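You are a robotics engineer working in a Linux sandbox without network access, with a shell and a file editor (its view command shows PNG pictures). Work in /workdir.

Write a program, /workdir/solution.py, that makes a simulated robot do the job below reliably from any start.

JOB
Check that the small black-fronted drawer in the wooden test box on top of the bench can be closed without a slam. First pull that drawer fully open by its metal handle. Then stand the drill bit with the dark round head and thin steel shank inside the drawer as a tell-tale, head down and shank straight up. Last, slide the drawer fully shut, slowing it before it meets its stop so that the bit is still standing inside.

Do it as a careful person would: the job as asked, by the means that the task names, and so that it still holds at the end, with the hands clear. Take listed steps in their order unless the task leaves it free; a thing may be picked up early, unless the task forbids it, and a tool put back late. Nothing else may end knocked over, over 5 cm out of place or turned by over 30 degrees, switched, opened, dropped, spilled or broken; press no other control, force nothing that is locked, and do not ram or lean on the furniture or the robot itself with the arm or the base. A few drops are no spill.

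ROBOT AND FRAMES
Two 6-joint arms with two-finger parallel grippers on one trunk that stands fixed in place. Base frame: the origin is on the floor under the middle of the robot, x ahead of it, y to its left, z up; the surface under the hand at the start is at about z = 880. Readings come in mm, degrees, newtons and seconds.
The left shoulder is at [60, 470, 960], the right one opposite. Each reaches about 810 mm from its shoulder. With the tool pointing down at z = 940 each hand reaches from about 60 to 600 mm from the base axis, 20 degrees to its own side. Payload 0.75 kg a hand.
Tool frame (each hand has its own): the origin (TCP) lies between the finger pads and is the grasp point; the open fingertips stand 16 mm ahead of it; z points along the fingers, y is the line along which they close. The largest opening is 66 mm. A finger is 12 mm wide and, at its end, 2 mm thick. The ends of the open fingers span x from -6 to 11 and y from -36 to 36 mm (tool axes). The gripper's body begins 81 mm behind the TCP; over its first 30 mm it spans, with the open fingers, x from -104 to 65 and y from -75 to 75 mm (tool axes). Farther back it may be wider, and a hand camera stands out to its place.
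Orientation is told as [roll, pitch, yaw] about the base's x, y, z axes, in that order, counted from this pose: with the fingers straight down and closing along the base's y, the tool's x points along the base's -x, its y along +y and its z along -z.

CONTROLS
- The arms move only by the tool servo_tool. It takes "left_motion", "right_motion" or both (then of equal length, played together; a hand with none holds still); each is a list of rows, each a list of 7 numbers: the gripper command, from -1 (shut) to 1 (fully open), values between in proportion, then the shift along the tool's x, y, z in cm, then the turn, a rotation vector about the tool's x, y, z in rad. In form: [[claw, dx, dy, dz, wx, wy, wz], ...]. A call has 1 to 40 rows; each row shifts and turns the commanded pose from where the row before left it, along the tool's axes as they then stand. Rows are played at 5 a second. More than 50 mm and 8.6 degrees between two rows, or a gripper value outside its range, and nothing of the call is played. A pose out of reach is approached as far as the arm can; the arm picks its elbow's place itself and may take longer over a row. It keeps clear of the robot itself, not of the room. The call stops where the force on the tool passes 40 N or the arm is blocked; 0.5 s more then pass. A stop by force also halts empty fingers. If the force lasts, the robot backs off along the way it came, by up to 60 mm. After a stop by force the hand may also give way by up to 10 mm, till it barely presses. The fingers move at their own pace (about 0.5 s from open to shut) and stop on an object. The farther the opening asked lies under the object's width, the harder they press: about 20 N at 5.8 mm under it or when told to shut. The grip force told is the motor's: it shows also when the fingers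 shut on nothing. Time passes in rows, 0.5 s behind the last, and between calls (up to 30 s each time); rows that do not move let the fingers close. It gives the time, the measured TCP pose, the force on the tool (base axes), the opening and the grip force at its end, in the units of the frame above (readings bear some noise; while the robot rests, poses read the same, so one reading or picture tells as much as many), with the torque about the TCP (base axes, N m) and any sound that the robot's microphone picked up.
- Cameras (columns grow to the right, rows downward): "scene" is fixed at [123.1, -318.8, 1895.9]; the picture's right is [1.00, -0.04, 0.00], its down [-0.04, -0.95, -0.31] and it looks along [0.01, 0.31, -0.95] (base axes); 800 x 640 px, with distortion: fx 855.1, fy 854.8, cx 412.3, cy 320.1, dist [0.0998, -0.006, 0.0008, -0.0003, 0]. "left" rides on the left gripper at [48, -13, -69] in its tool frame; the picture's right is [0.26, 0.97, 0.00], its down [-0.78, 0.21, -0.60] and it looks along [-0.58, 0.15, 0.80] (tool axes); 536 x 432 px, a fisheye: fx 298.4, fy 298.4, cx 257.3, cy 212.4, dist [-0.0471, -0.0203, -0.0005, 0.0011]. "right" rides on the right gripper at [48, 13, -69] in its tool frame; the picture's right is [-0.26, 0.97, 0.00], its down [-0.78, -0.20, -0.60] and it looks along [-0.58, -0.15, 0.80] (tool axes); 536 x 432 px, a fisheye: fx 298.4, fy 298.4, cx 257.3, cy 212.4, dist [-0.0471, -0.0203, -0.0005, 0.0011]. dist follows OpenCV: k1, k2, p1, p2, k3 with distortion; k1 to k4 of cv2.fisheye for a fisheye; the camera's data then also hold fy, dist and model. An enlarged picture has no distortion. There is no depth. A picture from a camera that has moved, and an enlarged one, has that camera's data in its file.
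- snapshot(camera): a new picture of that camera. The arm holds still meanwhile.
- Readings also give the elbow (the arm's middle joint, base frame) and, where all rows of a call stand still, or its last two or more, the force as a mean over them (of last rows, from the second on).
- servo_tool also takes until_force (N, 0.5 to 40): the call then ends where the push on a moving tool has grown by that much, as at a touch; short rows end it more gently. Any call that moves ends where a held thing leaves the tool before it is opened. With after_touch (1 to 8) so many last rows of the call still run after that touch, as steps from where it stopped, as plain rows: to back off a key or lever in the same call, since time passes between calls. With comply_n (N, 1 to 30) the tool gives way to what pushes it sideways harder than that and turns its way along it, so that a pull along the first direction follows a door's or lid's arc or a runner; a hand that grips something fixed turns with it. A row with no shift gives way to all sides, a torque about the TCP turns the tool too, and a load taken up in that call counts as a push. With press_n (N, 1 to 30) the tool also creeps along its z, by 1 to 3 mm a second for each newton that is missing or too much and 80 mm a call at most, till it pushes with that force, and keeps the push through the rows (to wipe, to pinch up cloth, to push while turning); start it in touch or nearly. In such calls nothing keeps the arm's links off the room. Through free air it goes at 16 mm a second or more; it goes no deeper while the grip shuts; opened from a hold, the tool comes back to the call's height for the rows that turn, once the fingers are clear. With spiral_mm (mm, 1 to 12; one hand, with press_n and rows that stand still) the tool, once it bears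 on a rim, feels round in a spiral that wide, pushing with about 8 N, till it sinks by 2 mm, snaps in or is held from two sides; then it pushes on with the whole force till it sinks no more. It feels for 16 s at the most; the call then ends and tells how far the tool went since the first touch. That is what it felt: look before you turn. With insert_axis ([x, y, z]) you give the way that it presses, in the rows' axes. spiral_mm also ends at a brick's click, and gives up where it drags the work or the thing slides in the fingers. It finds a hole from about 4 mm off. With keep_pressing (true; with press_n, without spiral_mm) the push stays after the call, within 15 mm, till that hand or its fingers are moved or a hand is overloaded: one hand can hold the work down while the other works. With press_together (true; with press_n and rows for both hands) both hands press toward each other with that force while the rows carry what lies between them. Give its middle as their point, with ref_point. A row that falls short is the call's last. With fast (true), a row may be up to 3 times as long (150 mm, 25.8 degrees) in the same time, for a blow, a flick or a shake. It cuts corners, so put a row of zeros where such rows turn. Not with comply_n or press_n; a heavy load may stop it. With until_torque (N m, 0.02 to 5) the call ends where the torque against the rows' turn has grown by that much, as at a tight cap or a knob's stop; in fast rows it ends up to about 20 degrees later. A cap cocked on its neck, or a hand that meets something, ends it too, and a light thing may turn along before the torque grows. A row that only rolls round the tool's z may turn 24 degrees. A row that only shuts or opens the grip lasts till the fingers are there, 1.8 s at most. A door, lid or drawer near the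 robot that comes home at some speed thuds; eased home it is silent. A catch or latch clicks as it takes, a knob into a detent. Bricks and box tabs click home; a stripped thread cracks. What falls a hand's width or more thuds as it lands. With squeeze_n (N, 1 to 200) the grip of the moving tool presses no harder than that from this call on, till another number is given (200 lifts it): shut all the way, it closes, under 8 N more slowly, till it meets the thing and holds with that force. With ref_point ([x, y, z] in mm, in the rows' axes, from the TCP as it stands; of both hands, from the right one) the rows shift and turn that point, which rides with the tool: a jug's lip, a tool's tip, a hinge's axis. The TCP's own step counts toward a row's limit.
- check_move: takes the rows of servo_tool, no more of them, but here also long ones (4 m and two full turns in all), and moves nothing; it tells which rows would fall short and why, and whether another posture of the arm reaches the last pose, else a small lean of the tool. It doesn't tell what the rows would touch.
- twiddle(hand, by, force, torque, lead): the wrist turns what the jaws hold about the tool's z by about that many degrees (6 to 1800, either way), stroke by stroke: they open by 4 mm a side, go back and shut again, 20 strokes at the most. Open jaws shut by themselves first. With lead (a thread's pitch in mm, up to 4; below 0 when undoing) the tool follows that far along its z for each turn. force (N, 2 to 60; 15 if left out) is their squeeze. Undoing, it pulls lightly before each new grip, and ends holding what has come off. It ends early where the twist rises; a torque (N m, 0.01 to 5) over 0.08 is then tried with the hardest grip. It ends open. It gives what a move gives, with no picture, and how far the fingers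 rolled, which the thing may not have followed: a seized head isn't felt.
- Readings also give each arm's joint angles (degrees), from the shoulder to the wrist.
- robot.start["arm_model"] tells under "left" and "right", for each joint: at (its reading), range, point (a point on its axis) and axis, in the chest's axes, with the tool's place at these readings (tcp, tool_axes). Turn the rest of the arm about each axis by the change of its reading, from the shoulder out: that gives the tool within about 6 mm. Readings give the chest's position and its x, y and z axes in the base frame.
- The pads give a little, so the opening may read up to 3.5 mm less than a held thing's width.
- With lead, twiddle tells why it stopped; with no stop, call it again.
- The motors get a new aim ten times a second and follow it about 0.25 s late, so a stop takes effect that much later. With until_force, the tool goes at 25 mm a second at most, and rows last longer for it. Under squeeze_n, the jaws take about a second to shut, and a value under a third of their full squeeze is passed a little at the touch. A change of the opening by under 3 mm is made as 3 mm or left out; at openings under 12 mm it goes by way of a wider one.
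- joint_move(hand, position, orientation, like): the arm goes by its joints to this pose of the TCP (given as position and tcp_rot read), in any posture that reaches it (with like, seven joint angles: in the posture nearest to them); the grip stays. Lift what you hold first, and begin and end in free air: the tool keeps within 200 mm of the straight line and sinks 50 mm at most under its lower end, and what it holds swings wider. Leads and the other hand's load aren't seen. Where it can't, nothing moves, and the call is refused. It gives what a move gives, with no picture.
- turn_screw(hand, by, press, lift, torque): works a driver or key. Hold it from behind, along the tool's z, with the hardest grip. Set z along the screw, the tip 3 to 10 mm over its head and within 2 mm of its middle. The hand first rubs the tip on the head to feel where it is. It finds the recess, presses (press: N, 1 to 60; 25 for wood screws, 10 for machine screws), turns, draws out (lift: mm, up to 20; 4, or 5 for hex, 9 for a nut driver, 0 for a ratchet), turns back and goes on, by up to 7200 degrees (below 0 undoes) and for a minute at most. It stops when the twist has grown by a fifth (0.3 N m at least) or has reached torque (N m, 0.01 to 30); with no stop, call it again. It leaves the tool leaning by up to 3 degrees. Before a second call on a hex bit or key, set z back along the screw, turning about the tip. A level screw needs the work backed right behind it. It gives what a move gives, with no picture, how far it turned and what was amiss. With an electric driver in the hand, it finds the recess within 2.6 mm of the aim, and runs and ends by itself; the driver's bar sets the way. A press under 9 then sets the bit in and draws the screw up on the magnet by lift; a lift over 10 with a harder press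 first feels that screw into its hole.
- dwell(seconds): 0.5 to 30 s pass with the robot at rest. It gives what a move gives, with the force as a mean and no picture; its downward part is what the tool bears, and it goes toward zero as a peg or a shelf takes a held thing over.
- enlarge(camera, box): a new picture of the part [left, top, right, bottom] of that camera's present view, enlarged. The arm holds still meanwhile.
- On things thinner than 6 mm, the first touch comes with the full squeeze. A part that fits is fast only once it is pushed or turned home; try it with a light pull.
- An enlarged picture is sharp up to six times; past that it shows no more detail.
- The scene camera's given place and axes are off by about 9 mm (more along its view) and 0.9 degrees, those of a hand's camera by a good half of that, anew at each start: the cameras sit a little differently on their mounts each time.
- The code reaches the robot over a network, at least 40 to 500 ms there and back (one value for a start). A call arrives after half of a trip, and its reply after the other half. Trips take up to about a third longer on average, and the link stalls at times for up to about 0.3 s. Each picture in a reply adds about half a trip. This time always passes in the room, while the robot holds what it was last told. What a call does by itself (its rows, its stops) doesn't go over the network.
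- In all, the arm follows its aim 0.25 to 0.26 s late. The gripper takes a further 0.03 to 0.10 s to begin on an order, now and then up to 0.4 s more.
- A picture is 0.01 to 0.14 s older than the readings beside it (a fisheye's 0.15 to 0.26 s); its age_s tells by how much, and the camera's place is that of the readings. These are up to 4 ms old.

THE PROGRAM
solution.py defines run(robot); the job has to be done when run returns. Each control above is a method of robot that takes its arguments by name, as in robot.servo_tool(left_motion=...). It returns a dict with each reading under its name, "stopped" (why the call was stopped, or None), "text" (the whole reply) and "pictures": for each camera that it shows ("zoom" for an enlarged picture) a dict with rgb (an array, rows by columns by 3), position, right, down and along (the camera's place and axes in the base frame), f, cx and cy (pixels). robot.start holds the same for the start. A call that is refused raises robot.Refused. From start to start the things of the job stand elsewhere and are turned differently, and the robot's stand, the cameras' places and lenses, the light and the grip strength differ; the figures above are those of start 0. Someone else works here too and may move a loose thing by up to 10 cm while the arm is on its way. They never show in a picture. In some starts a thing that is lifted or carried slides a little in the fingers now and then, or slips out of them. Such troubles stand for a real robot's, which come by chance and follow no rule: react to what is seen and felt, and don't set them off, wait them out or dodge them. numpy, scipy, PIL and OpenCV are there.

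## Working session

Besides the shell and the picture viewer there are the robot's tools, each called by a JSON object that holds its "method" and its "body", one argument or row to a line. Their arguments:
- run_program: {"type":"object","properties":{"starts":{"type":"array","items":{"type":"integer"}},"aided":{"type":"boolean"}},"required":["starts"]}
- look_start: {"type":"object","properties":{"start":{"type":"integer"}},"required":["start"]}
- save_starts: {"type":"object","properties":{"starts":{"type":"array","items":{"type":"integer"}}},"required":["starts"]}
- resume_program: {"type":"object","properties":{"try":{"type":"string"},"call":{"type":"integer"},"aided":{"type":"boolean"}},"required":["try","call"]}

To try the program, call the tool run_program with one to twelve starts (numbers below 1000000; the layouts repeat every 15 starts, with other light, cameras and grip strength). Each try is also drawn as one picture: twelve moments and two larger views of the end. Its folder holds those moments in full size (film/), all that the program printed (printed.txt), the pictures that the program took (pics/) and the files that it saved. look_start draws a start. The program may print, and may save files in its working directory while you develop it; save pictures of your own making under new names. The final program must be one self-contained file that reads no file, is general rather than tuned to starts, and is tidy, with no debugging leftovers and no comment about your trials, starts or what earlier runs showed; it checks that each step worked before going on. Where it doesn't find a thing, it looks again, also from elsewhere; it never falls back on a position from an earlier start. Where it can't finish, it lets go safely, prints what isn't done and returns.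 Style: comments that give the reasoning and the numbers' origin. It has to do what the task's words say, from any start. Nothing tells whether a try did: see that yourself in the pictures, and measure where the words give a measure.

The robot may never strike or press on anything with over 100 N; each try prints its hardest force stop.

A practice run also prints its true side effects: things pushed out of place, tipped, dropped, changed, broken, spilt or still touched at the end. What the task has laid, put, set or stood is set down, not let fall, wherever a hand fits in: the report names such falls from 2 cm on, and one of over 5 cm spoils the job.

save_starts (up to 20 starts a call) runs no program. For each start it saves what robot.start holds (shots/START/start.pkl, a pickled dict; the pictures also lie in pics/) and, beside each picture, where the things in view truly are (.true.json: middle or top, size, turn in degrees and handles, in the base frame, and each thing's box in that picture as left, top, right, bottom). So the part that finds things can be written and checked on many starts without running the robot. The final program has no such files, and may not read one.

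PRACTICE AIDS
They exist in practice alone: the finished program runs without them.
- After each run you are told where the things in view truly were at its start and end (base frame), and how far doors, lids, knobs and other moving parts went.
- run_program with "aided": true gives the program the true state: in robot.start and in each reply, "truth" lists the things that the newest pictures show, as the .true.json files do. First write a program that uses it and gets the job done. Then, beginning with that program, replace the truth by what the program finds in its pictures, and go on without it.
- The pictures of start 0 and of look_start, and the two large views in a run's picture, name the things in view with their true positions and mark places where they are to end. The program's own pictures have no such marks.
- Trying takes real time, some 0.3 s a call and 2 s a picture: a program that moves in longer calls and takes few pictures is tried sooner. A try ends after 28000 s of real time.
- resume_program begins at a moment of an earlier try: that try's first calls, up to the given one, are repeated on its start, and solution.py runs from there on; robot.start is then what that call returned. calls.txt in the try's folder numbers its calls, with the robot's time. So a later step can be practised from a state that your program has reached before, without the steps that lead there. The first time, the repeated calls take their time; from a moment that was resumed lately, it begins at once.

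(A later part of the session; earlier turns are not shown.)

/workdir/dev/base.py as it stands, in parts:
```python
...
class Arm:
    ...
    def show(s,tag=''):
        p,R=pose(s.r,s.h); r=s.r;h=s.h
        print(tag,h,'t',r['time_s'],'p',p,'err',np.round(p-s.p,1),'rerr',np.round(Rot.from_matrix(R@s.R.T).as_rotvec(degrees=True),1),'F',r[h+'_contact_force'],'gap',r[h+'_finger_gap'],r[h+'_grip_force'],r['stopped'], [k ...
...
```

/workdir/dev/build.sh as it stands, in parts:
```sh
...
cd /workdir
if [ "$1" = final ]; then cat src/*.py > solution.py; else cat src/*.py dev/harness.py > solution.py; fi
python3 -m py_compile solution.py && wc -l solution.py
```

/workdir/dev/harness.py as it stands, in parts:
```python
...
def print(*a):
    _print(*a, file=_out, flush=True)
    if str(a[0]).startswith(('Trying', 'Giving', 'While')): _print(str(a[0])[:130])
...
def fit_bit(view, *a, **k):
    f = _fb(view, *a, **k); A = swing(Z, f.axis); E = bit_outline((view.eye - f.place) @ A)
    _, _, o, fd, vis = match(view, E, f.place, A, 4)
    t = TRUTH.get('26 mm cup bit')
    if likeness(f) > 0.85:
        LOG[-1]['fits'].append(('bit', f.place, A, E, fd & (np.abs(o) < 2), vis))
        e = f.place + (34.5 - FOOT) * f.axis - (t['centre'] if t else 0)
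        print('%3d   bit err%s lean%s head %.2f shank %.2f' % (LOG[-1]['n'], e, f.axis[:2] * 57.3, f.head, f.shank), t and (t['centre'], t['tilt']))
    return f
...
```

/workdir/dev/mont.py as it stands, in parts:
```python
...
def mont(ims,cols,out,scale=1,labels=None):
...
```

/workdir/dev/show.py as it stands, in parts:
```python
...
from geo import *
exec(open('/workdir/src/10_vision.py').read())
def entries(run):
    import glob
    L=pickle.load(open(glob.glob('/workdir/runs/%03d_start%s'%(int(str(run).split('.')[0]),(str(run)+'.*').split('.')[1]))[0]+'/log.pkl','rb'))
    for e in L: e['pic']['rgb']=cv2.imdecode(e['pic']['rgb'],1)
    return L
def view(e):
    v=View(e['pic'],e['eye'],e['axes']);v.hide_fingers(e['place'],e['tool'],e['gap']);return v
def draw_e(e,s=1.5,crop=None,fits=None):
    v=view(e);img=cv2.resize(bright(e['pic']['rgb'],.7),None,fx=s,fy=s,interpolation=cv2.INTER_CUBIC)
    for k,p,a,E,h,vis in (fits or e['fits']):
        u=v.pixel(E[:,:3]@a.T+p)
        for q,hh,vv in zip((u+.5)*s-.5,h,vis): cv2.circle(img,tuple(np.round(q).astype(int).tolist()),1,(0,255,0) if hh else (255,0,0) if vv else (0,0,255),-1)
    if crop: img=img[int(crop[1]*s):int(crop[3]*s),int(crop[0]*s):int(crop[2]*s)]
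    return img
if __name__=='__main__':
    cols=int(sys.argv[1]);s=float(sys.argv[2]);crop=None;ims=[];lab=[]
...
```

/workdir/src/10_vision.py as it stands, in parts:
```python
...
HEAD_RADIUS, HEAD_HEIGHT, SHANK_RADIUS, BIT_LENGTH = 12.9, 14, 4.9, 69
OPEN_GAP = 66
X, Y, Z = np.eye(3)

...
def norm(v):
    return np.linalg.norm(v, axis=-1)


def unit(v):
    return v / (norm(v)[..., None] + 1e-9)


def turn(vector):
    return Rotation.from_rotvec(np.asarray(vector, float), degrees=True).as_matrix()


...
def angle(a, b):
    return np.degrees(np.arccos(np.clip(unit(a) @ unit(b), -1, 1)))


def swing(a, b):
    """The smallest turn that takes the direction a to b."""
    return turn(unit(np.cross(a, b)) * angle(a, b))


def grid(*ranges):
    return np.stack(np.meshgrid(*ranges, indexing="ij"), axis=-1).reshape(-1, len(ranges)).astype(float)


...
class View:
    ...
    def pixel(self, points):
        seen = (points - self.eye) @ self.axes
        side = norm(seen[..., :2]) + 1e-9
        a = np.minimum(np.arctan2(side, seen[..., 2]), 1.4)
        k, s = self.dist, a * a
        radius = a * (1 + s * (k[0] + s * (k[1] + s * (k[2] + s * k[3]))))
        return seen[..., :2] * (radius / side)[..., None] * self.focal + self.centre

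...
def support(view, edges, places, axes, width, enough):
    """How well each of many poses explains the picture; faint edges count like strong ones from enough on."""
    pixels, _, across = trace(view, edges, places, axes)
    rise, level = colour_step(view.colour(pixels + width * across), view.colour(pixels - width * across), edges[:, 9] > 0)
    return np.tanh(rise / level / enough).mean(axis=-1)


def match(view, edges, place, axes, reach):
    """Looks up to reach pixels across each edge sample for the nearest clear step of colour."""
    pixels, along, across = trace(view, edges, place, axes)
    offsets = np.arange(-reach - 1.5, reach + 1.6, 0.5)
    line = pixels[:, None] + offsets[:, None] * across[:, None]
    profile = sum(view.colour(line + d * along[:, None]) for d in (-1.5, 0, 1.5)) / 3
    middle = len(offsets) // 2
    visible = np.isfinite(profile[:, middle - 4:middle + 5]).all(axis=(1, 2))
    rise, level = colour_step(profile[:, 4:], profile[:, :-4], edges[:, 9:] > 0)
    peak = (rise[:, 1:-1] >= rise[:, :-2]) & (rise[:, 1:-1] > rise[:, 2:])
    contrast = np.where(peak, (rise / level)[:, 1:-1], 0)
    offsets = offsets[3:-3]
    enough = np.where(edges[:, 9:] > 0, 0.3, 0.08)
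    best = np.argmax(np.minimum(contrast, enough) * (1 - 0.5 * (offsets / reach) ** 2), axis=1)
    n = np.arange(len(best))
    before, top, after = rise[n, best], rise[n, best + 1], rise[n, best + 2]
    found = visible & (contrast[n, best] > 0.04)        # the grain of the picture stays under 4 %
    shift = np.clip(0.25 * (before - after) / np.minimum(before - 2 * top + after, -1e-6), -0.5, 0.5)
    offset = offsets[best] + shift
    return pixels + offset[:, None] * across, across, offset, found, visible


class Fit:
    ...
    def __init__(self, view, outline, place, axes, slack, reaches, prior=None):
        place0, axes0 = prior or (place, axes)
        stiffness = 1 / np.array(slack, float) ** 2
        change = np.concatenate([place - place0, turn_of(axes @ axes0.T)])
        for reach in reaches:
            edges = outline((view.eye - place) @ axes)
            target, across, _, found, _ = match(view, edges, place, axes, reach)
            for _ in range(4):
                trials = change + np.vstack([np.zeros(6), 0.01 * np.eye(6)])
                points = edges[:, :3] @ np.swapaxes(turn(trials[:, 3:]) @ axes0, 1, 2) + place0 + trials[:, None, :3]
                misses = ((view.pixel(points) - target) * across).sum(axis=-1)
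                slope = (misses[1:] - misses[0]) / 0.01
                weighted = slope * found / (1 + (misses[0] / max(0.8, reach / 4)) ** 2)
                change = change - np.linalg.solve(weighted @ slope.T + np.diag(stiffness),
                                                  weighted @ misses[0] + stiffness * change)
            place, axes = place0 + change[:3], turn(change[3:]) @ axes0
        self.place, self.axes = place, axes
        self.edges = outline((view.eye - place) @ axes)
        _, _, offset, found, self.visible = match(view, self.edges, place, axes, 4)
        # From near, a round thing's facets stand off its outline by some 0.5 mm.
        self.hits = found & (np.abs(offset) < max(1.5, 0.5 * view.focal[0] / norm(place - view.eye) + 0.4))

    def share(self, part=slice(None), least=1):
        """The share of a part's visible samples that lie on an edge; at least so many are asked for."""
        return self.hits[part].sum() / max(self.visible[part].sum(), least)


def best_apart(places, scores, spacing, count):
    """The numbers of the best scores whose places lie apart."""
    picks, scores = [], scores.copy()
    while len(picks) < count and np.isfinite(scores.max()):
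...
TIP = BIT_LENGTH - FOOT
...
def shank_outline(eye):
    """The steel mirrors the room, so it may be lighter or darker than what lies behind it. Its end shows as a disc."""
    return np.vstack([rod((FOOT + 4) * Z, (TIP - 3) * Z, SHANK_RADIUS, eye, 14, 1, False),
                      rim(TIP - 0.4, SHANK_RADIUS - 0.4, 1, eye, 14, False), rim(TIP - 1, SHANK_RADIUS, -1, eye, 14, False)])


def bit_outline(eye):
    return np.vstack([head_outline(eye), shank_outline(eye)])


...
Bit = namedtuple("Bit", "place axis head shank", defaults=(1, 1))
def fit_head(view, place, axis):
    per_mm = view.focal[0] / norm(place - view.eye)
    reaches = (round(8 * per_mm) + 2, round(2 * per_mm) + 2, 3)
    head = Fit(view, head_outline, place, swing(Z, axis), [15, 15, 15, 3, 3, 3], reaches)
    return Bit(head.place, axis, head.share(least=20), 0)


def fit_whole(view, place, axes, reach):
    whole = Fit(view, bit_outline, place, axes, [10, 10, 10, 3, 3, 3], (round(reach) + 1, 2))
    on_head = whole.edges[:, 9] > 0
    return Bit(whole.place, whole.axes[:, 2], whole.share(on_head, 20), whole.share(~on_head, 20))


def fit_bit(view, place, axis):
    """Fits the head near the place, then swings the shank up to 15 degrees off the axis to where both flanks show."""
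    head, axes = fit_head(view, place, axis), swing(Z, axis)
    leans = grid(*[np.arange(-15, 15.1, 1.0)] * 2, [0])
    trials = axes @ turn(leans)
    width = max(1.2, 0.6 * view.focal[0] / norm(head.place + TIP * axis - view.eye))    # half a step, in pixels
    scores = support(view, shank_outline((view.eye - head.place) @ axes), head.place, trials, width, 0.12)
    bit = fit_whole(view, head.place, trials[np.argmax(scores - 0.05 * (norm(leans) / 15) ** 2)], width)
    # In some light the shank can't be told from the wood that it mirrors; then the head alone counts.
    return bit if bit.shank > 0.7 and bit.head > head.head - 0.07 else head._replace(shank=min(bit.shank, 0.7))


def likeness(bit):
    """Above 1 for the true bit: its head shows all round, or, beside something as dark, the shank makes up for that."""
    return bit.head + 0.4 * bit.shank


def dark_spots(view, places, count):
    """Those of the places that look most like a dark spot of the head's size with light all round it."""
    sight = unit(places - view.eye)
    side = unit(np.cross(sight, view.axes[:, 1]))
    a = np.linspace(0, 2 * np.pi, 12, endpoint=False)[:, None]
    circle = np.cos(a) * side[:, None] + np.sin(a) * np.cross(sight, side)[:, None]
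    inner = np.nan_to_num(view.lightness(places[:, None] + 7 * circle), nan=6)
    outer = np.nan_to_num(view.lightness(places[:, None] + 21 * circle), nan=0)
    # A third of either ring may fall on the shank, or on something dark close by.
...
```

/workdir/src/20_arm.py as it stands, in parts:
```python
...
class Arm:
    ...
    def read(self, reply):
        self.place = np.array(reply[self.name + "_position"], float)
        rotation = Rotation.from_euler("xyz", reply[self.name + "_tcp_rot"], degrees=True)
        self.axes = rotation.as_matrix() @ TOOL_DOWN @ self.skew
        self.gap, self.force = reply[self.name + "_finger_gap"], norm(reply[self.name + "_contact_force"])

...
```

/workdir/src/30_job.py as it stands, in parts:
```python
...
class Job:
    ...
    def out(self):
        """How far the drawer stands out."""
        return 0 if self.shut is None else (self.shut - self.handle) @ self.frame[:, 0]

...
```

```bash
cd /workdir; cat > solution.py <<'E'
import numpy as np
from scipy.spatial.transform import Rotation
def run(robot):
    r = robot.start
    def st(tag):
        r = robot.snapshot(camera='right')
        t = [t for t in r['truth'] if 'bit' in t['name']]
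        print(tag, r['time_s'], r['right_position'], r['right_finger_gap'], r['right_grip_force'], t and (t[0]['centre'], t[0]['tilt']))
        return r
    r = st('0')
    A = Rotation.from_euler('xyz', r['right_tcp_rot'], degrees=True).as_matrix() @ np.diag([-1., 1, -1])
    up = A.T @ [0, 0, 1.]
    for i in range(9):
        q = robot.servo_tool(right_motion=[[-1, *(0.7 * up), 0, 0, 0]])
        if q['stopped']: print(q['stopped'])
        st(str(i))
    for i in range(3):
        robot.dwell(seconds=1); st('d')
E
```

```text
(no output)
```

{"method": "resume_program", "body": {
  "try": "013_start6",
  "call": 91,
  "aided": true
}}

```text
start 6: the program crashed; ended at 161 s after 1 calls; force stops 0; side effects: cup bit is still touched; picture: runs/014_start6/film.png
truly, at the start (base frame, mm): test drawer middle [523.0, 160.0, 937.0], slid to 0.0 (shut 0.0, open 220.0); 26 mm cup bit middle [359.0, -197.0, 914.0], turned 110.0 degrees; runner tester switch middle [397.0, -40.0, 978.0], turned to -0.0 degrees (shut 0.0, open 90.0); runner tester zero button middle [403.0, -40.0, 920.0], slid to -0.0 (shut 0.0, open 5.0); grooved carcass middle [370.0, 502.0, 927.0], turned 180.0 degrees; branding press ram middle [469.0, -310.0, 1043.0], slid to -0.0 (shut 0.0, open 44.0); dowels drawer middle [444.0, 94.0, 716.0], slid to 0.0 (shut 0.0, open 336.0)
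truly, at the end (base frame, mm): test drawer middle [303.0, 160.0, 937.0], slid to 220.0 (shut 0.0, open 220.0); 26 mm cup bit middle [358.0, -196.0, 915.0], turned 110.0 degrees; test drawer tray top [319.0, 160.0, 919.0], turned -90.0 degrees; runner tester zero button middle [403.0, -40.0, 920.0], slid to -0.0 (shut 0.0, open 5.0); runner tester switch middle [397.0, -40.0, 978.0], turned to -0.0 degrees (shut 0.0, open 90.0); dowels drawer middle [444.0, 94.0, 716.0], slid to 0.0 (shut 0.0, open 336.0); grooved carcass middle [370.0, 502.0, 927.0], turned 180.0 degrees
truly, parts that move: test drawer slides from 0 (shut) to 220 (open) mm: 0 at the start, 0 to 220 on the way, 220 at the end; runner tester switch turns from 0 (shut) to 90 (open) degrees: -0 at the start, -0 to -0 on the way, -0 at the end; runner tester zero button slides from 0 (shut) to 5 (open) mm: -0 at the start, -0 to -0 on the way, -0 at the end; branding press ram slides from 0 (shut) to 44 (open) mm: -0 at the start, -0 to -0 on the way, -0 at the end; dowels drawer slides from 0 (shut) to 336 (open) mm: 0 at the start, 0 to 0 on the way, 0 at the end; die heater switch turns from 0 (shut) to 90 (open) degrees: -0 at the start, -0 to -0 on the way, -0 at the end; thickness gauge ram slides from 0 (shut) to 45 (open) mm: 0 at the start, 0 to 0 on the way, 0 at the end; screws drawer slides from 0 (shut) to 336 (open) mm: 0 at the start, 0 to 0 on the way, 0 at the end
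Traceback (most recent call last):
  File "solution.py", line 10, in run
    r = st('0')
  File "solution.py", line 8, in st
    print(tag, r['time_s'], r['right_position'], r['right_finger_gap'], r['right_grip_force'], t and (t[0]['centre'], t[0]['tilt']))
               ~^^^^^^^^^^
KeyError: 'time_s'
```

```bash
cd /workdir; cat > solution.py <<'E'
import numpy as np
from scipy.spatial.transform import Rotation
def run(robot):
    q = robot.dwell(seconds=0.5)
    def st(tag):
        r = robot.snapshot(camera='right')
        t = [t for t in r['truth'] if 'bit' in t['name']]
        print(tag, q['time_s'], q['right_position'], q['right_finger_gap'], q['right_grip_force'], t and (t[0]['centre'], t[0]['tilt']))
    st('0')
    A = Rotation.from_euler('xyz', q['right_tcp_rot'], degrees=True).as_matrix() @ np.diag([-1., 1, -1])
    up = A.T @ [0, 0, 1.]
    for i in range(9):
        q = robot.servo_tool(right_motion=[[-1, *(0.7 * up).tolist(), 0, 0, 0]])
        if q['stopped']: print(q['stopped'])
        st(str(i))
    for i in range(3):
        q = robot.dwell(seconds=1); st('d')
E
```

```text
(no output)
```

{"method": "resume_program", "body": {
  "try": "013_start6",
  "call": 91,
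  "aided": true
}}

```text
start 6: the program ran to its end; ended at 179 s after 26 calls; force stops 0; side effects: cup bit is still touched; picture: runs/015_start6/film.png
truly, at the start (base frame, mm): test drawer middle [523.0, 160.0, 937.0], slid to 0.0 (shut 0.0, open 220.0); 26 mm cup bit middle [359.0, -197.0, 914.0], turned 110.0 degrees; runner tester switch middle [397.0, -40.0, 978.0], turned to -0.0 degrees (shut 0.0, open 90.0); runner tester zero button middle [403.0, -40.0, 920.0], slid to -0.0 (shut 0.0, open 5.0); grooved carcass middle [370.0, 502.0, 927.0], turned 180.0 degrees; branding press ram middle [469.0, -310.0, 1043.0], slid to -0.0 (shut 0.0, open 44.0); dowels drawer middle [444.0, 94.0, 716.0], slid to 0.0 (shut 0.0, open 336.0)
truly, at the end (base frame, mm): test drawer middle [303.0, 160.0, 937.0], slid to 220.0 (shut 0.0, open 220.0); 26 mm cup bit middle [359.0, -195.0, 951.0], turned 112.0 degrees; test drawer tray top [319.0, 160.0, 919.0], turned -90.0 degrees; runner tester switch middle [397.0, -40.0, 978.0], turned to -0.0 degrees (shut 0.0, open 90.0); branding press ram middle [469.0, -310.0, 1043.0], slid to -0.0 (shut 0.0, open 44.0); die heater switch middle [347.0, -465.0, 928.0], turned to -0.0 degrees (shut 0.0, open 90.0); blank plaque middle [289.0, -480.0, 889.0], turned -90.0 degrees; dowels drawer middle [444.0, 94.0, 716.0], slid to 0.0 (shut 0.0, open 336.0); grooved carcass middle [370.0, 502.0, 927.0], turned 180.0 degrees; latches drawer middle [444.0, -500.0, 716.0], slid to 0.0 (shut 0.0, open 336.0)
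truly, parts that move: test drawer slides from 0 (shut) to 220 (open) mm: 0 at the start, 0 to 220 on the way, 220 at the end; runner tester switch turns from 0 (shut) to 90 (open) degrees: -0 at the start, -0 to -0 on the way, -0 at the end; runner tester zero button slides from 0 (shut) to 5 (open) mm: -0 at the start, -0 to -0 on the way, -0 at the end; branding press ram slides from 0 (shut) to 44 (open) mm: -0 at the start, -0 to -0 on the way, -0 at the end; dowels drawer slides from 0 (shut) to 336 (open) mm: 0 at the start, 0 to 0 on the way, 0 at the end; die heater switch turns from 0 (shut) to 90 (open) degrees: -0 at the start, -0 to -0 on the way, -0 at the end; latches drawer slides from 0 (shut) to 336 (open) mm: 0 at the start, 0 to 0 on the way, 0 at the end
0 161.5 [359.1, -196.3, 939.6] 8.7 32.6 ([359.0, -196.0, 915.0], 1)
0 162.7 [359.0, -196.6, 941.1] 8.7 32.7 ([358.0, -196.0, 917.0], 1)
1 164.0 [358.7, -196.5, 944.3] 8.7 33.4 ([358.0, -197.0, 919.0], 1)
2 165.2 [358.9, -196.6, 947.7] 8.7 33.2 ([358.0, -197.0, 923.0], 1)
3 166.4 [358.5, -196.6, 953.5] 9.1 0.7 ([357.0, -197.0, 915.0], 1)
4 168.0 [358.4, -196.8, 960.0] 8.7 32.8 ([357.0, -197.0, 921.0], 1)
5 169.2 [358.5, -196.7, 967.4] 8.7 33.3 ([357.0, -197.0, 928.0], 1)
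6 170.5 [358.9, -196.4, 974.6] 8.7 32.6 ([357.0, -197.0, 935.0], 1)
7 171.8 [358.7, -196.4, 981.6] 8.7 33.2 ([357.0, -197.0, 942.0], 1)
8 173.0 [359.5, -195.7, 987.7] 8.7 33.1 ([358.0, -196.0, 948.0], 1)
d 175.0 [359.8, -195.7, 988.9] 8.7 33.1 ([358.0, -196.0, 949.0], 1)
d 177.0 [359.9, -195.1, 989.7] 8.7 32.7 ([359.0, -196.0, 950.0], 1)
d 179.1 [360.1, -195.1, 990.7] 8.7 33.3 ([359.0, -195.0, 951.0], 1)
```

```bash
cd /workdir; cat > dev/t8.py <<'E'
import sys; sys.path.insert(0,'/workdir/dev')
from show import *
np.set_printoptions(suppress=True,precision=1,linewidth=200)
L=entries('13.8');ims=[];lab=[]
for e in L:
    if e['hand']!='right' or e['n']>50: continue
    t=[t for t in e['truth'] or [] if 'bit' in t['name']]
    if not t: print(e['n'],'no');continue
    B=np.array(t[0]['centre'],float);B[2]=887;v=view(e);u=v.pixel(B)
    print(e['n'],e['who'],'dist',norm(B-v.eye),u)
    sp=dark_spots(v,B+grid(np.arange(-40,41,5),np.arange(-40,41,5),[0]),2)
    for p in sp:
        b=fit_bit(v,p,Z);print('   ',p-B,b.place-B,b.head,b.shank)
    c=cv2.getRectSubPix(e['pic']['rgb'],(100,100),(float(u[0]),float(u[1])-10))
    ims.append(cv2.resize(c,None,fx=3,fy=3,interpolation=cv2.INTER_CUBIC));lab.append(str(e['n']))
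mont(ims,4,'/workdir/view/a.png',1,lab)
E
python3 dev/t8.py
```

```text
6 take_bearings<open_drawer dist 339.38582591412194 [-56.5 115.1]
8 find_bit<open_drawer dist 353.6067186808095 [231.  174.7]
    [ 35. -10.   0.] [ 38.1 -13.8   7.2] 0.90625 0.8571428571428571
    [  0. -40.   0.] [ 17.7 -44.5  -2.2] 0.5151515151515151 0.4523809523809524
10 find_bit<open_drawer dist 371.4998526853077 [391.8 136.7]
12 find_bit<open_drawer dist 355.4021942395606 [100.1 149.9]
    [15. -5.  0.] [30.5 -9.6 -5.1] 0.90625 0.8333333333333334
    [  0. -40.   0.] [  0.2 -45.5   1.4] 0.30303030303030304 0.6190476190476191
14 find_bit<open_drawer dist 341.50508749616495 [365.9 129.5]
42 find_bit<pick_bit dist 357.3801215789889 [241.9 169.2]
    [ 40. -15.   0.] [ 39.6 -13.6   6.6] 0.90625 0.9523809523809523
    [  0. -40.   0.] [ 24.3 -46.2  -7. ] 0.6666666666666666 0.6428571428571429
44 find_bit<pick_bit dist 372.24448291057405 [391.8 137.8]
46 find_bit<pick_bit dist 358.23442178385704 [ 99.3 150.2]
    [15. -5.  0.] [30.6 -9.6 -5.4] 0.90625 0.8809523809523809
    [  0. -40.   0.] [  4.1 -41.2   1.5] 0.48484848484848486 0.47619047619047616
48 find_bit<pick_bit dist 342.43421426360885 [365.1 130.9]
50 find_bit<pick_bit dist 357.2349662069934 [241.  169.5]
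    [ 40. -15.   0.] [ 39.8 -13.9   6.2] 0.90625 0.9047619047619048
    [  0. -40.   0.] [ 13.2 -43.1   1.7] 0.59375 0.7380952380952381
```

View /workdir/view/a.png

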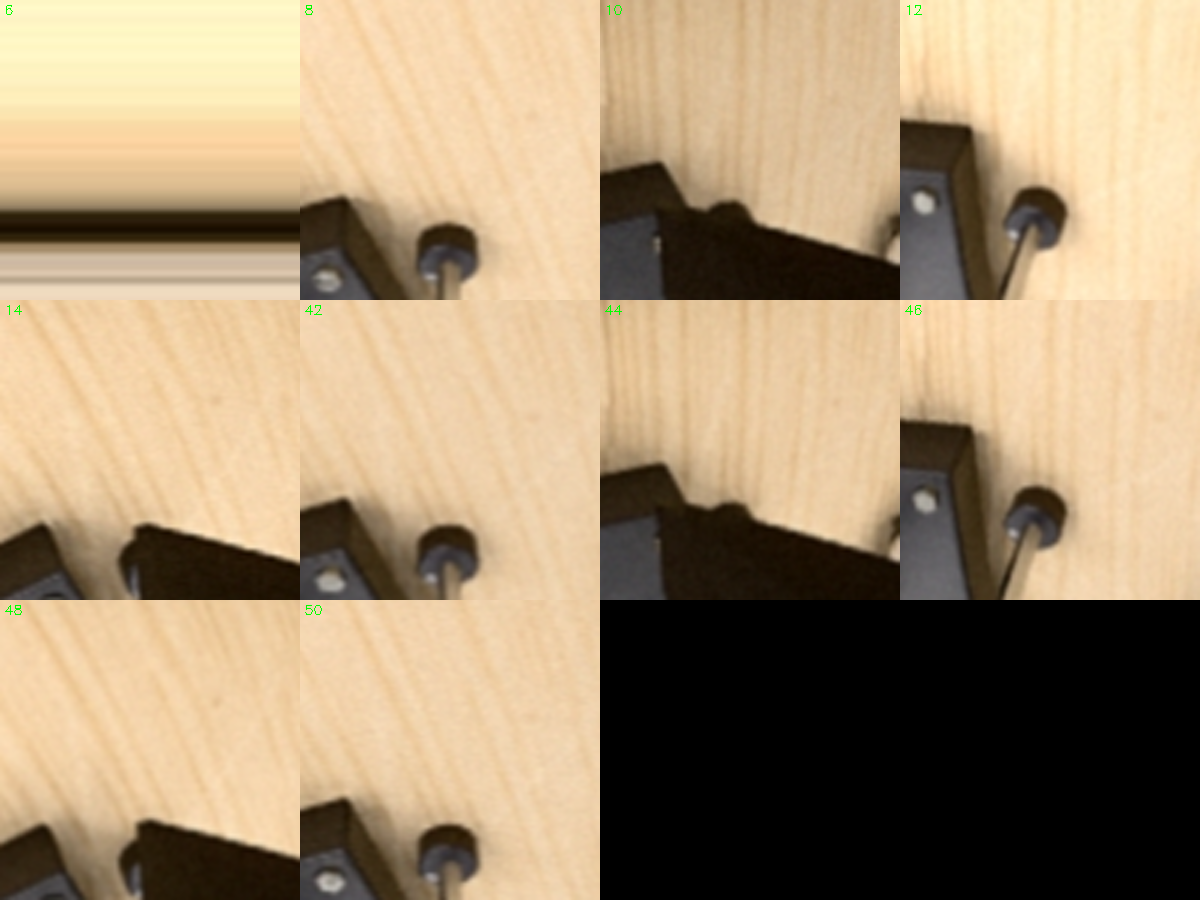

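```bash
cd /workdir; cat > dev/t6.py <<'E'
import sys; sys.path.insert(0,'/workdir/dev')
from show import *
np.set_printoptions(suppress=True,precision=1,linewidth=200)
L={e['n']:e for e in entries('13.6')};ims=[];lab=[]
def ff(v,b):
    A=swing(Z,b.axis);E=bit_outline((v.eye-b.place)@A);_,_,o,fd,vis=match(v,E,b.place,A,4);return ('bit',b.place,A,E,fd&(np.abs(o)<2),vis)
for n,m in ((53,51),(70,68),(87,85),(89,87)):
    e=L[n];v=view(e);_,p,A,*_=L[m]['fits'][0]
    h=fit_head(v,p,A[:,2]);w=fit_whole(v,p,A,6);b=fit_bit(v,p,A[:,2])
    print(n,'head',h.place-p,h.head,'whole',w.place-p,w.head,w.shank,'bit',b.place-p,b.head,b.shank)
    ims.append(draw_e(e,1.4,(130,80,400,400),[ff(v,b)]));lab.append(str(n))
mont(ims,4,'/workdir/view/a.png',1,lab)
E
python3 dev/t6.py
```

```text
53 head [  4.8  17.7 -21.8] 0.5454545454545454 whole [ 0.5  0.2 -2.3] 0.7575757575757576 0.8333333333333334 bit [  4.8  17.7 -21.8] 0.5454545454545454 0.6190476190476191
70 head [  3.9  15.  -19.8] 0.5454545454545454 whole [ 0.7  0.3 -2.4] 0.7272727272727273 0.8571428571428571 bit [  3.9  15.  -19.8] 0.5454545454545454 0.6190476190476191
87 head [ 0.8  0.3 -2.6] 0.6666666666666666 whole [ 0.7  0.2 -2.5] 0.6666666666666666 0.8571428571428571 bit [ 0.1 -2.1  0.2] 0.6363636363636364 0.9523809523809523
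89 head [ 1.   1.5 -3. ] 0.696969696969697 whole [ 0.8  1.2 -2.5] 0.696969696969697 0.9285714285714286 bit [ 0.8  1.2 -2.5] 0.696969696969697 0.8571428571428571
```

View /workdir/view/a.png

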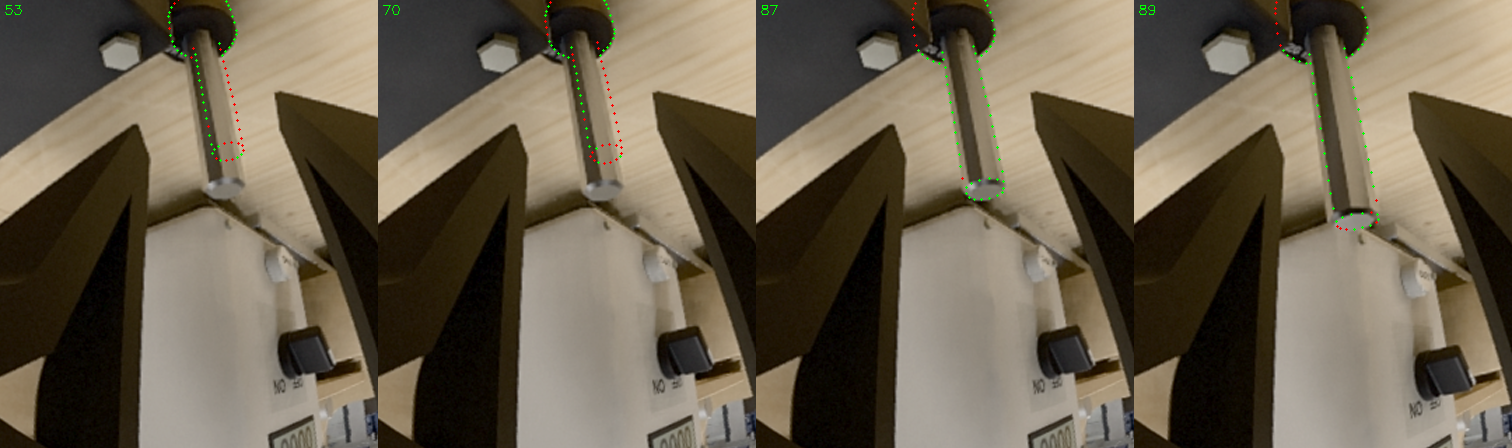

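```bash
cd /workdir; python3 - <<'E'
import re
p='src/10_vision.py';s=open(p).read()
old=s[s.index('def fit_bit(view, place, axis):'):s.index('def likeness(bit):')]
new='''def fit_bit(view, place, axis):
    """Fits the head near the place, then swings the shank up to 15 degrees off the axis to where both flanks show."""
    head, axes = fit_head(view, place, axis), swing(Z, axis)
    leans = grid(*[np.arange(-15, 15.1, 1.0)] * 2, [0])
    trials = axes @ turn(leans)
    width = max(1.2, 0.6 * view.focal[0] / norm(head.place + TIP * axis - view.eye))    # half a step, in pixels
    scores = support(view, shank_outline((view.eye - head.place) @ axes), head.place, trials, width, 0.12)
    swung = fit_whole(view, head.place, trials[np.argmax(scores - 0.05 * (norm(leans) / 15) ** 2)], width)
    # Beside something as dark the head's fit may run off, so the given pose is tried as a whole, too.
    bit = max(swung, fit_whole(view, place, axes, 3 * width), key=likeness)
    # In some light the shank can't be told from the wood that it mirrors; then the head alone counts.
    return bit if bit.shank > 0.7 and bit.head > head.head - 0.07 else head._replace(shank=min(swung.shank, 0.7))


def fit_lying(view, place, headings):
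    """Fits a bit that lies on its head's rim and its tip, with the shank about along one of the headings."""
    axes = turn(np.outer(headings, Z)) @ turn(LYING_SLOPE * Y) @ X
    bit = max((fit_bit(view, place, axis) for axis in axes), key=likeness)
    # The picture gives the line on which the tip is seen, and the slope tells where on that line it is.
    sight = bit.place + TIP * bit.axis - view.eye
    tip = view.eye + sight * (bit.place[2] + TIP * axes[0, 2] - view.eye[2]) / sight[2]
    return bit._replace(axis=unit(tip - bit.place))


'''
s=s.replace(old,new)
s=s.replace("OPEN_GAP = 66\n","LYING_SLOPE, LYING_HEIGHT = 8.3, 13.8           # a fallen bit's shank, and the middle of its head over the ground\nOPEN_GAP = 66\n")
open(p,'w').write(s)
E
cat > dev/tl.py <<'E'
import sys,time; sys.path.insert(0,'/workdir/dev')
from show import *
np.set_printoptions(suppress=True,precision=1,linewidth=200)
def ff(v,b):
    A=swing(Z,b.axis);E=bit_outline((v.eye-b.place)@A);_,_,o,fd,vis=match(v,E,b.place,A,4);return ('bit',b.place,A,E,fd&(np.abs(o)<2),vis)
ims=[];lab=[]
for a in sys.argv[1:]:
  run,ns=a.split(':');L={e['n']:e for e in entries(run)}
  for n in ns.split(','):
    e=L[int(n)];v=view(e);t=[t for t in e['truth'] or [] if 'bit' in t['name']];B=np.array(t[0]['centre'],float) if t else np.zeros(3)
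    pl=grid(np.arange(200,560,5),np.arange(-560,100,5),[890]);pl=pl[norm(pl-v.eye)<430];t0=time.time();out=[]
    for p in dark_spots(v,pl,8):
        b=fit_bit(v,p,Z);l=fit_lying(v,p,np.arange(0,360,30));out+=[b,l]
    out.sort(key=likeness,reverse=True)
    print(run,n,'%.1fs'%(time.time()-t0),t and (t[0]['tilt'],t[0]['yaw']))
    for b in out[:3]: print('    ',b.place+27.5*b.axis-B,b.axis*100,'%.2f %.2f'%(b.head,b.shank))
    u=v.pixel(out[0].place+27*out[0].axis).astype(int);u=np.clip(u,50,[486,382])
    ims.append(draw_e(e,3,(u[0]-50,u[1]-50,u[0]+50,u[1]+50),[ff(v,out[0])]));lab.append(n)
mont(ims,4,'/workdir/view/a.png',1,lab)
E
python3 dev/tl.py 13.6:99,101,103,105 13.8:8,12 13.6:58,62
```

```text
13.6 99 3.8s (98, -60.0)
     [ 13.3  -8.  -14.1] [-49.5  85.7 -14.4] 1.00 0.60
     [138.8 115.1  -1.7] [ 61.1  74.9 -25.7] 0.67 0.81
     [135.9 -72.5  -4.3] [-98.3 -12.5 -13.5] 0.66 0.79
13.6 101 3.1s (98, -60.0)
     [ 1.3  2.  -7.1] [-45.2  88.1 -14. ] 1.00 0.83
     [  71.6 -111.2   -8. ] [ 14.2 -97.7 -15.8] 0.75 0.86
     [  71.2 -196.3   -7.4] [  0.  -99.  -14.4] 0.64 0.67
13.6 103 3.5s (98, -60.0)
     [196.5 243.9 -21.9] [ 84.9  49.6 -18.2] 0.97 0.93
     [167.3 227.1  15. ] [  1.    0.9 100. ] 0.94 0.74
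     [ 13.6  -3.8 -14.1] [-49.5  85.7 -14.4] 1.00 0.57
13.6 105 3.1s (98, -60.0)
     [-0.7 -5.8 -4.1] [-50.1  85.3 -14.5] 1.00 0.74
     [  68.1 -105.3   11.1] [ 18.4 -97.4 -13.4] 0.88 0.71
     [135.5  92.7   3.1] [  0.   0. 100.] 0.70 0.69
13.8 8 3.4s (0, 46.0)
     [ 61.2 -27.6 -22.9] [ 85.7 -49.5 -14.4] 0.97 0.70
     [ 37.2 -13.9   7.8] [ -2.9  -0.3 100. ] 0.91 0.86
     [ 88.8 -27.3 -35.1] [  0.   99.  -14.4] 0.82 0.62
13.8 12 3.3s (0, 46.0)
     [29.5 -9.8 -3.7] [ -0.3  -1.6 100. ] 0.91 0.83
     [ 57.7 -17.5 -36.3] [ 95.2 -27.3 -13.8] 0.88 0.86
     [  4.8 -35.6 -13.8] [ 98.3   9.7 -15.5] 0.72 0.71
13.6 58 4.4s (0, 110.0)
     [133.  -19.2 -33.7] [ 98.7  -9.2 -13. ] 0.91 0.86
     [11.2 -4.6 -2.8] [ -1.5   1.8 100. ] 0.88 0.93
     [ 24.3 -19.7 -24.2] [ 78.5 -60.4 -13.9] 0.91 0.74
13.6 62 4.4s (0, 110.0)
     [ 28.2 -16.8 -29.8] [ 76.6 -62.8 -13.8] 0.88 0.74
     [15.5 -1.5 -7.8] [  0.   -1.1 100. ] 0.79 0.93
     [104.3  -7.3 -15. ] [ 0.2 28.  96. ] 0.81 0.71
```

View /workdir/view/a.png

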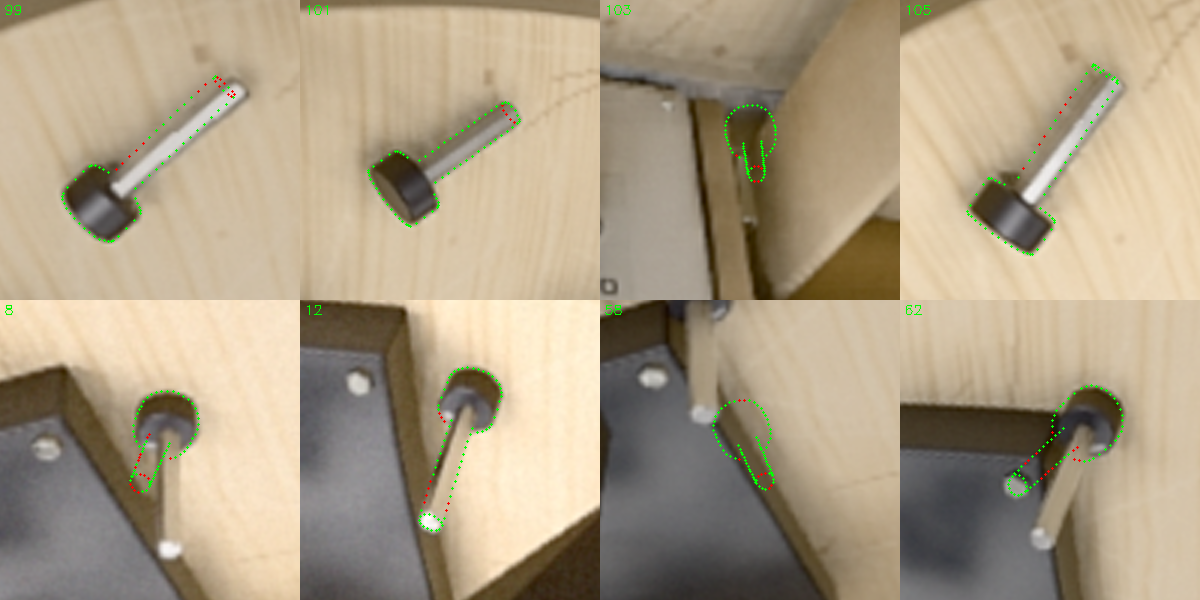

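```bash
cd /workdir; python3 - <<'E'
p='src/10_vision.py';s=open(p).read()
s=s.replace('''    found = visible & (contrast[n, best] > 0.04)        # the grain of the picture stays under 4 %
''','''    found = visible & (contrast[n, best] > 0.04)        # the grain of the picture stays under 4 %
    strength = found * np.minimum(contrast[n, best] / enough[:, 0], 1)
''').replace("return pixels + offset[:, None] * across, across, offset, found, visible","return pixels + offset[:, None] * across, across, offset, strength, visible")
s=s.replace("target, across, _, found, _ = match(view, edges, place, axes, reach)","target, across, _, strength, _ = match(view, edges, place, axes, reach)")
s=s.replace("weighted = slope * found / (1","weighted = slope * (strength > 0) / (1")
s=s.replace("_, _, offset, found, self.visible = match(view, self.edges, place, axes, 4)","_, _, offset, self.strength, self.visible = match(view, self.edges, place, axes, 4)")
s=s.replace("self.hits = found & (np.abs","self.hits = (self.strength > 0) & (np.abs")
s=s.replace('''        return self.hits[part].sum() / max(self.visible[part].sum(), least)
''','''        return self.hits[part].sum() / max(self.visible[part].sum(), least)

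    def clear_share(self, part=slice(None)):
        """The same for a small thing, for which shadows and wood grain might pass: faint edges count less."""
        return (self.hits * self.strength)[part].sum() / max(self.visible[part].sum(), 20)
''')
s=s.replace("head.share(least=20)","head.clear_share()").replace("whole.share(on_head, 20), whole.share(~on_head, 20)","whole.clear_share(on_head), whole.clear_share(~on_head)")
open(p,'w').write(s)
p='dev/harness.py';s=open(p).read();s=s.replace("fd & (np.abs(o) < 2)","(fd > 0) & (np.abs(o) < 2)");open(p,'w').write(s)
for p in ('dev/tl.py','dev/t6.py'):
    s=open(p).read();s=s.replace("fd&(np","(fd>0)&(np");open(p,'w').write(s)
E
cat > dev/bench.py <<'E'
import sys,time,glob; sys.path.insert(0,'/workdir/dev')
from show import *
from multiprocessing import Pool
np.set_printoptions(suppress=True,precision=1,linewidth=200)
def job(run):
    L=entries(run);res=[];seen=0
    for e in L:
        if e['hand']!='right' or not e['who'].startswith('find_bit'): continue
        seen+=1
        if seen>4 and run!='13.6' or (run=='13.6' and 8<seen and e['n']<99): continue
        v=view(e);t=[t for t in e['truth'] or [] if 'bit' in t['name']]
        B=np.array(t[0]['centre'],float) if t else np.zeros(3)
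        pl=grid(np.arange(200,620,5),np.arange(-600,200,5),[887]);pl=pl[norm(pl-v.eye)<430];out=[]
        for p in dark_spots(v,pl,8):
            out+=[(0,fit_bit(v,p,Z)),(1,fit_lying(v,p,np.arange(0,360,30)))]
        res.append((run,e['n'],B,t and t[0]['tilt'],v.eye,[(k,tuple(b)) for k,b in out]))
    return res
if __name__=='__main__':
    runs=[d.split('/')[1].lstrip('0').replace('_start','.') for d in sorted(glob.glob('runs/01[0-3]*/log.pkl'))]
    R=sum(Pool(2).map(job,runs),[]);pickle.dump(R,open('dev/bench.pkl','wb'))
    for run,n,B,tilt,eye,out in R:
        out=[(k,Bit(*b)) for k,b in out]
        near=lambda b:norm(b.place+27.5*b.axis-B)<60 and angle(b.place+27.5*b.axis-eye,B-eye)<8
        f=lambda l:'%.2f(%.2f %.2f)'%(likeness(max(l,key=likeness)),*max(l,key=likeness)[2:]) if l else ' '*15
        print(run.ljust(5),'%3d'%n,str(tilt).ljust(3),'S',f([b for k,b in out if k==0 and near(b)]),'L',f([b for k,b in out if k==1 and near(b)]),' false S',f([b for k,b in out if k==0 and not near(b)]),'L',f([b for k,b in out if k==1 and not near(b)]))
E
time python3 dev/bench.py
```

```text
multiprocessing.pool.RemoteTraceback: 
"""
Traceback (most recent call last):
  File "/workdir/dev/bench.py", line 6, in job
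    L=entries(run);res=[];seen=0
  File "/workdir/dev/show.py", line 7, in entries
    for e in L: e['pic']['rgb']=cv2.imdecode(e['pic']['rgb'],1)
                                             ~^^^^^^^
TypeError: tuple indices must be integers or slices, not str
"""

The above exception was the direct cause of the following exception:

Traceback (most recent call last):
  File "/workdir/dev/bench.py", line 20, in <module>
    R=sum(Pool(2).map(job,runs),[]);pickle.dump(R,open('dev/bench.pkl','wb'))
          ~~~~~~~~~~~^^^^^^^^^^
TypeError: tuple indices must be integers or slices, not str

real	1m55.511s
user	2m58.433s
sys	0m1.421s
```

```bash
cd /workdir; sed -i "s/    L=entries(run);res=\[\];seen=0/    try: L=entries(run)\n    except Exception: return []\n    res=[];seen=0/" dev/bench.py; export OMP_NUM_THREADS=1 OPENBLAS_NUM_THREADS=1; time python3 dev/bench.py
```

```text
10.0   30 0   S 1.36(1.00 0.89) L                  false S 0.68(0.52 0.42) L 1.34(1.00 0.86)
10.1   32 0   S 1.39(1.00 0.98) L                  false S 0.77(0.57 0.50) L 1.35(1.00 0.88)
10.2   31 0   S 1.16(1.00 0.41) L 1.13(1.00 0.33)  false S 0.64(0.51 0.33) L 0.88(0.57 0.79)
10.2   33 0   S                 L                  false S 0.98(0.70 0.70) L 1.00(0.79 0.53)
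10.2   35 0   S 1.37(1.00 0.92) L 1.33(0.99 0.83)  false S 0.70(0.49 0.50) L 0.87(0.58 0.73)
10.3   30 0   S 1.35(1.00 0.87) L 1.30(1.00 0.74)  false S 0.67(0.49 0.45) L 0.85(0.55 0.75)
10.5   30 0   S 1.10(1.00 0.25) L 1.14(1.00 0.35)  false S 0.64(0.45 0.48) L 0.84(0.53 0.77)
10.5   32 0   S 1.35(1.00 0.88) L                  false S 0.70(0.43 0.68) L 1.31(0.96 0.88)
12.1   10 0   S 1.39(1.00 0.98) L 1.34(1.00 0.85)  false S 0.61(0.39 0.54) L 0.89(0.61 0.70)
12.1   36 0   S 1.38(1.00 0.95) L                  false S 0.72(0.61 0.27) L 1.34(1.00 0.86)
12.1   51 98  S 0.67(0.52 0.38) L 1.26(1.00 0.65)  false S 0.68(0.49 0.46) L 0.86(0.62 0.61)
12.1   53 98  S 0.93(0.84 0.22) L 1.35(1.00 0.87)  false S 0.73(0.44 0.71) L 0.88(0.66 0.57)
12.2    8 0   S 0.60(0.60 0.00) L 0.93(0.70 0.57)  false S 0.63(0.46 0.42) L 0.87(0.55 0.82)
12.2   10 0   S                 L                  false S 0.70(0.47 0.57) L 0.90(0.66 0.62)
12.2   12 0   S 1.04(1.00 0.10) L 1.18(1.00 0.44)  false S 0.58(0.47 0.29) L 0.86(0.54 0.80)
12.2   14 0   S                 L                  false S 0.66(0.44 0.56) L 0.80(0.45 0.87)
12.4    8 0   S 1.37(1.00 0.93) L 1.31(1.00 0.77)  false S 0.72(0.54 0.46) L 0.78(0.53 0.62)
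12.4   10 0   S 1.38(1.00 0.95) L 1.33(1.00 0.83)  false S 0.65(0.45 0.50) L 0.80(0.55 0.62)
12.5    8 0   S 1.14(1.00 0.35) L 1.21(0.99 0.55)  false S 0.56(0.43 0.31) L 0.81(0.55 0.66)
12.5   10 0   S 1.38(1.00 0.95) L                  false S 0.69(0.46 0.57) L 1.37(1.00 0.93)
12.5   12 0   S 1.36(1.00 0.90) L 1.33(1.00 0.83)  false S 0.72(0.53 0.49) L 0.91(0.58 0.84)
12.6    8 0   S 1.15(0.80 0.87) L                  false S 0.53(0.35 0.45) L 1.08(0.85 0.58)
12.6   10 0   S 1.16(0.96 0.50) L                  false S 0.48(0.27 0.54) L 1.29(0.93 0.90)
12.6   12 0   S 1.14(0.76 0.93) L 0.93(0.76 0.42)  false S 0.80(0.56 0.59) L 1.07(0.78 0.71)
12.6   14 0   S 1.15(0.77 0.95) L 1.13(0.79 0.85)  false S 0.60(0.38 0.55) L 1.00(0.73 0.66)
13.1   10 0   S 1.39(1.00 0.98) L 0.75(0.49 0.66)  false S 0.75(0.53 0.56) L 1.35(1.00 0.87)
13.1   37 0   S 1.39(1.00 0.98) L 1.34(1.00 0.85)  false S 0.73(0.58 0.36) L 0.90(0.62 0.70)
13.2    8 0   S 0.54(0.33 0.52) L                  false S 0.60(0.46 0.34) L 0.90(0.56 0.85)
13.2   10 0   S                 L                  false S 0.99(0.71 0.70) L 0.95(0.60 0.88)
13.2   12 0   S 1.32(1.00 0.80) L 1.33(0.99 0.85)  false S 0.68(0.48 0.49) L 0.86(0.54 0.81)
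13.2   14 0   S 0.65(0.65 0.00) L 0.98(0.75 0.58)  false S 0.60(0.49 0.29) L 0.90(0.59 0.77)
13.6    8 0   S 1.14(0.79 0.88) L 0.89(0.60 0.72)  false S 0.53(0.34 0.48) L 1.12(0.84 0.71)
13.6   10 0   S 1.08(0.94 0.35) L 1.30(0.94 0.90)  false S 0.91(0.62 0.73) L 0.92(0.53 0.97)
13.6   12 0   S 1.13(0.77 0.91) L 1.12(0.82 0.76)  false S 0.67(0.50 0.40) L 0.83(0.71 0.31)
13.6   14 0   S 1.14(0.77 0.94) L 1.12(0.78 0.85)  false S 0.47(0.28 0.48) L 0.95(0.69 0.64)
13.6   41 0   S 1.16(0.80 0.90) L 1.10(0.81 0.73)  false S 0.87(0.54 0.83) L 0.92(0.57 0.87)
13.6   43 0   S 1.10(0.96 0.35) L 1.23(0.90 0.82)  false S 0.61(0.32 0.73) L 0.80(0.54 0.64)
13.6   45 0   S 1.13(0.76 0.93) L 1.09(0.82 0.69)  false S 0.60(0.45 0.37) L 0.78(0.50 0.70)
13.6   47 0   S 1.15(0.77 0.95) L 1.16(0.79 0.92)  false S 0.44(0.26 0.45) L 0.92(0.67 0.63)
13.6   99 98  S                 L 1.24(0.99 0.63)  false S 0.82(0.70 0.30) L 0.82(0.51 0.78)
13.6  101 98  S 0.82(0.75 0.17) L 1.33(1.00 0.82)  false S 0.56(0.36 0.50) L 0.89(0.64 0.62)
13.6  103 98  S 0.79(0.66 0.34) L 1.27(0.99 0.70)  false S 0.65(0.52 0.33) L 0.87(0.59 0.70)
13.6  105 98  S 0.69(0.59 0.23) L 1.28(0.99 0.73)  false S 0.71(0.53 0.46) L 0.85(0.54 0.77)
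13.8    8 0   S 1.21(0.87 0.84) L                  false S 0.66(0.49 0.42) L 1.19(0.85 0.83)
13.8   10 0   S                 L                  false S 0.56(0.36 0.51) L 0.85(0.58 0.67)
13.8   12 0   S 1.20(0.87 0.83) L 0.89(0.61 0.69)  false S 0.64(0.46 0.45) L 1.24(0.90 0.86)
13.8   14 0   S                 L                  false S 0.80(0.62 0.47) L 0.89(0.60 0.73)
real	2m15.204s
user	3m26.268s
sys	0m1.480s
```

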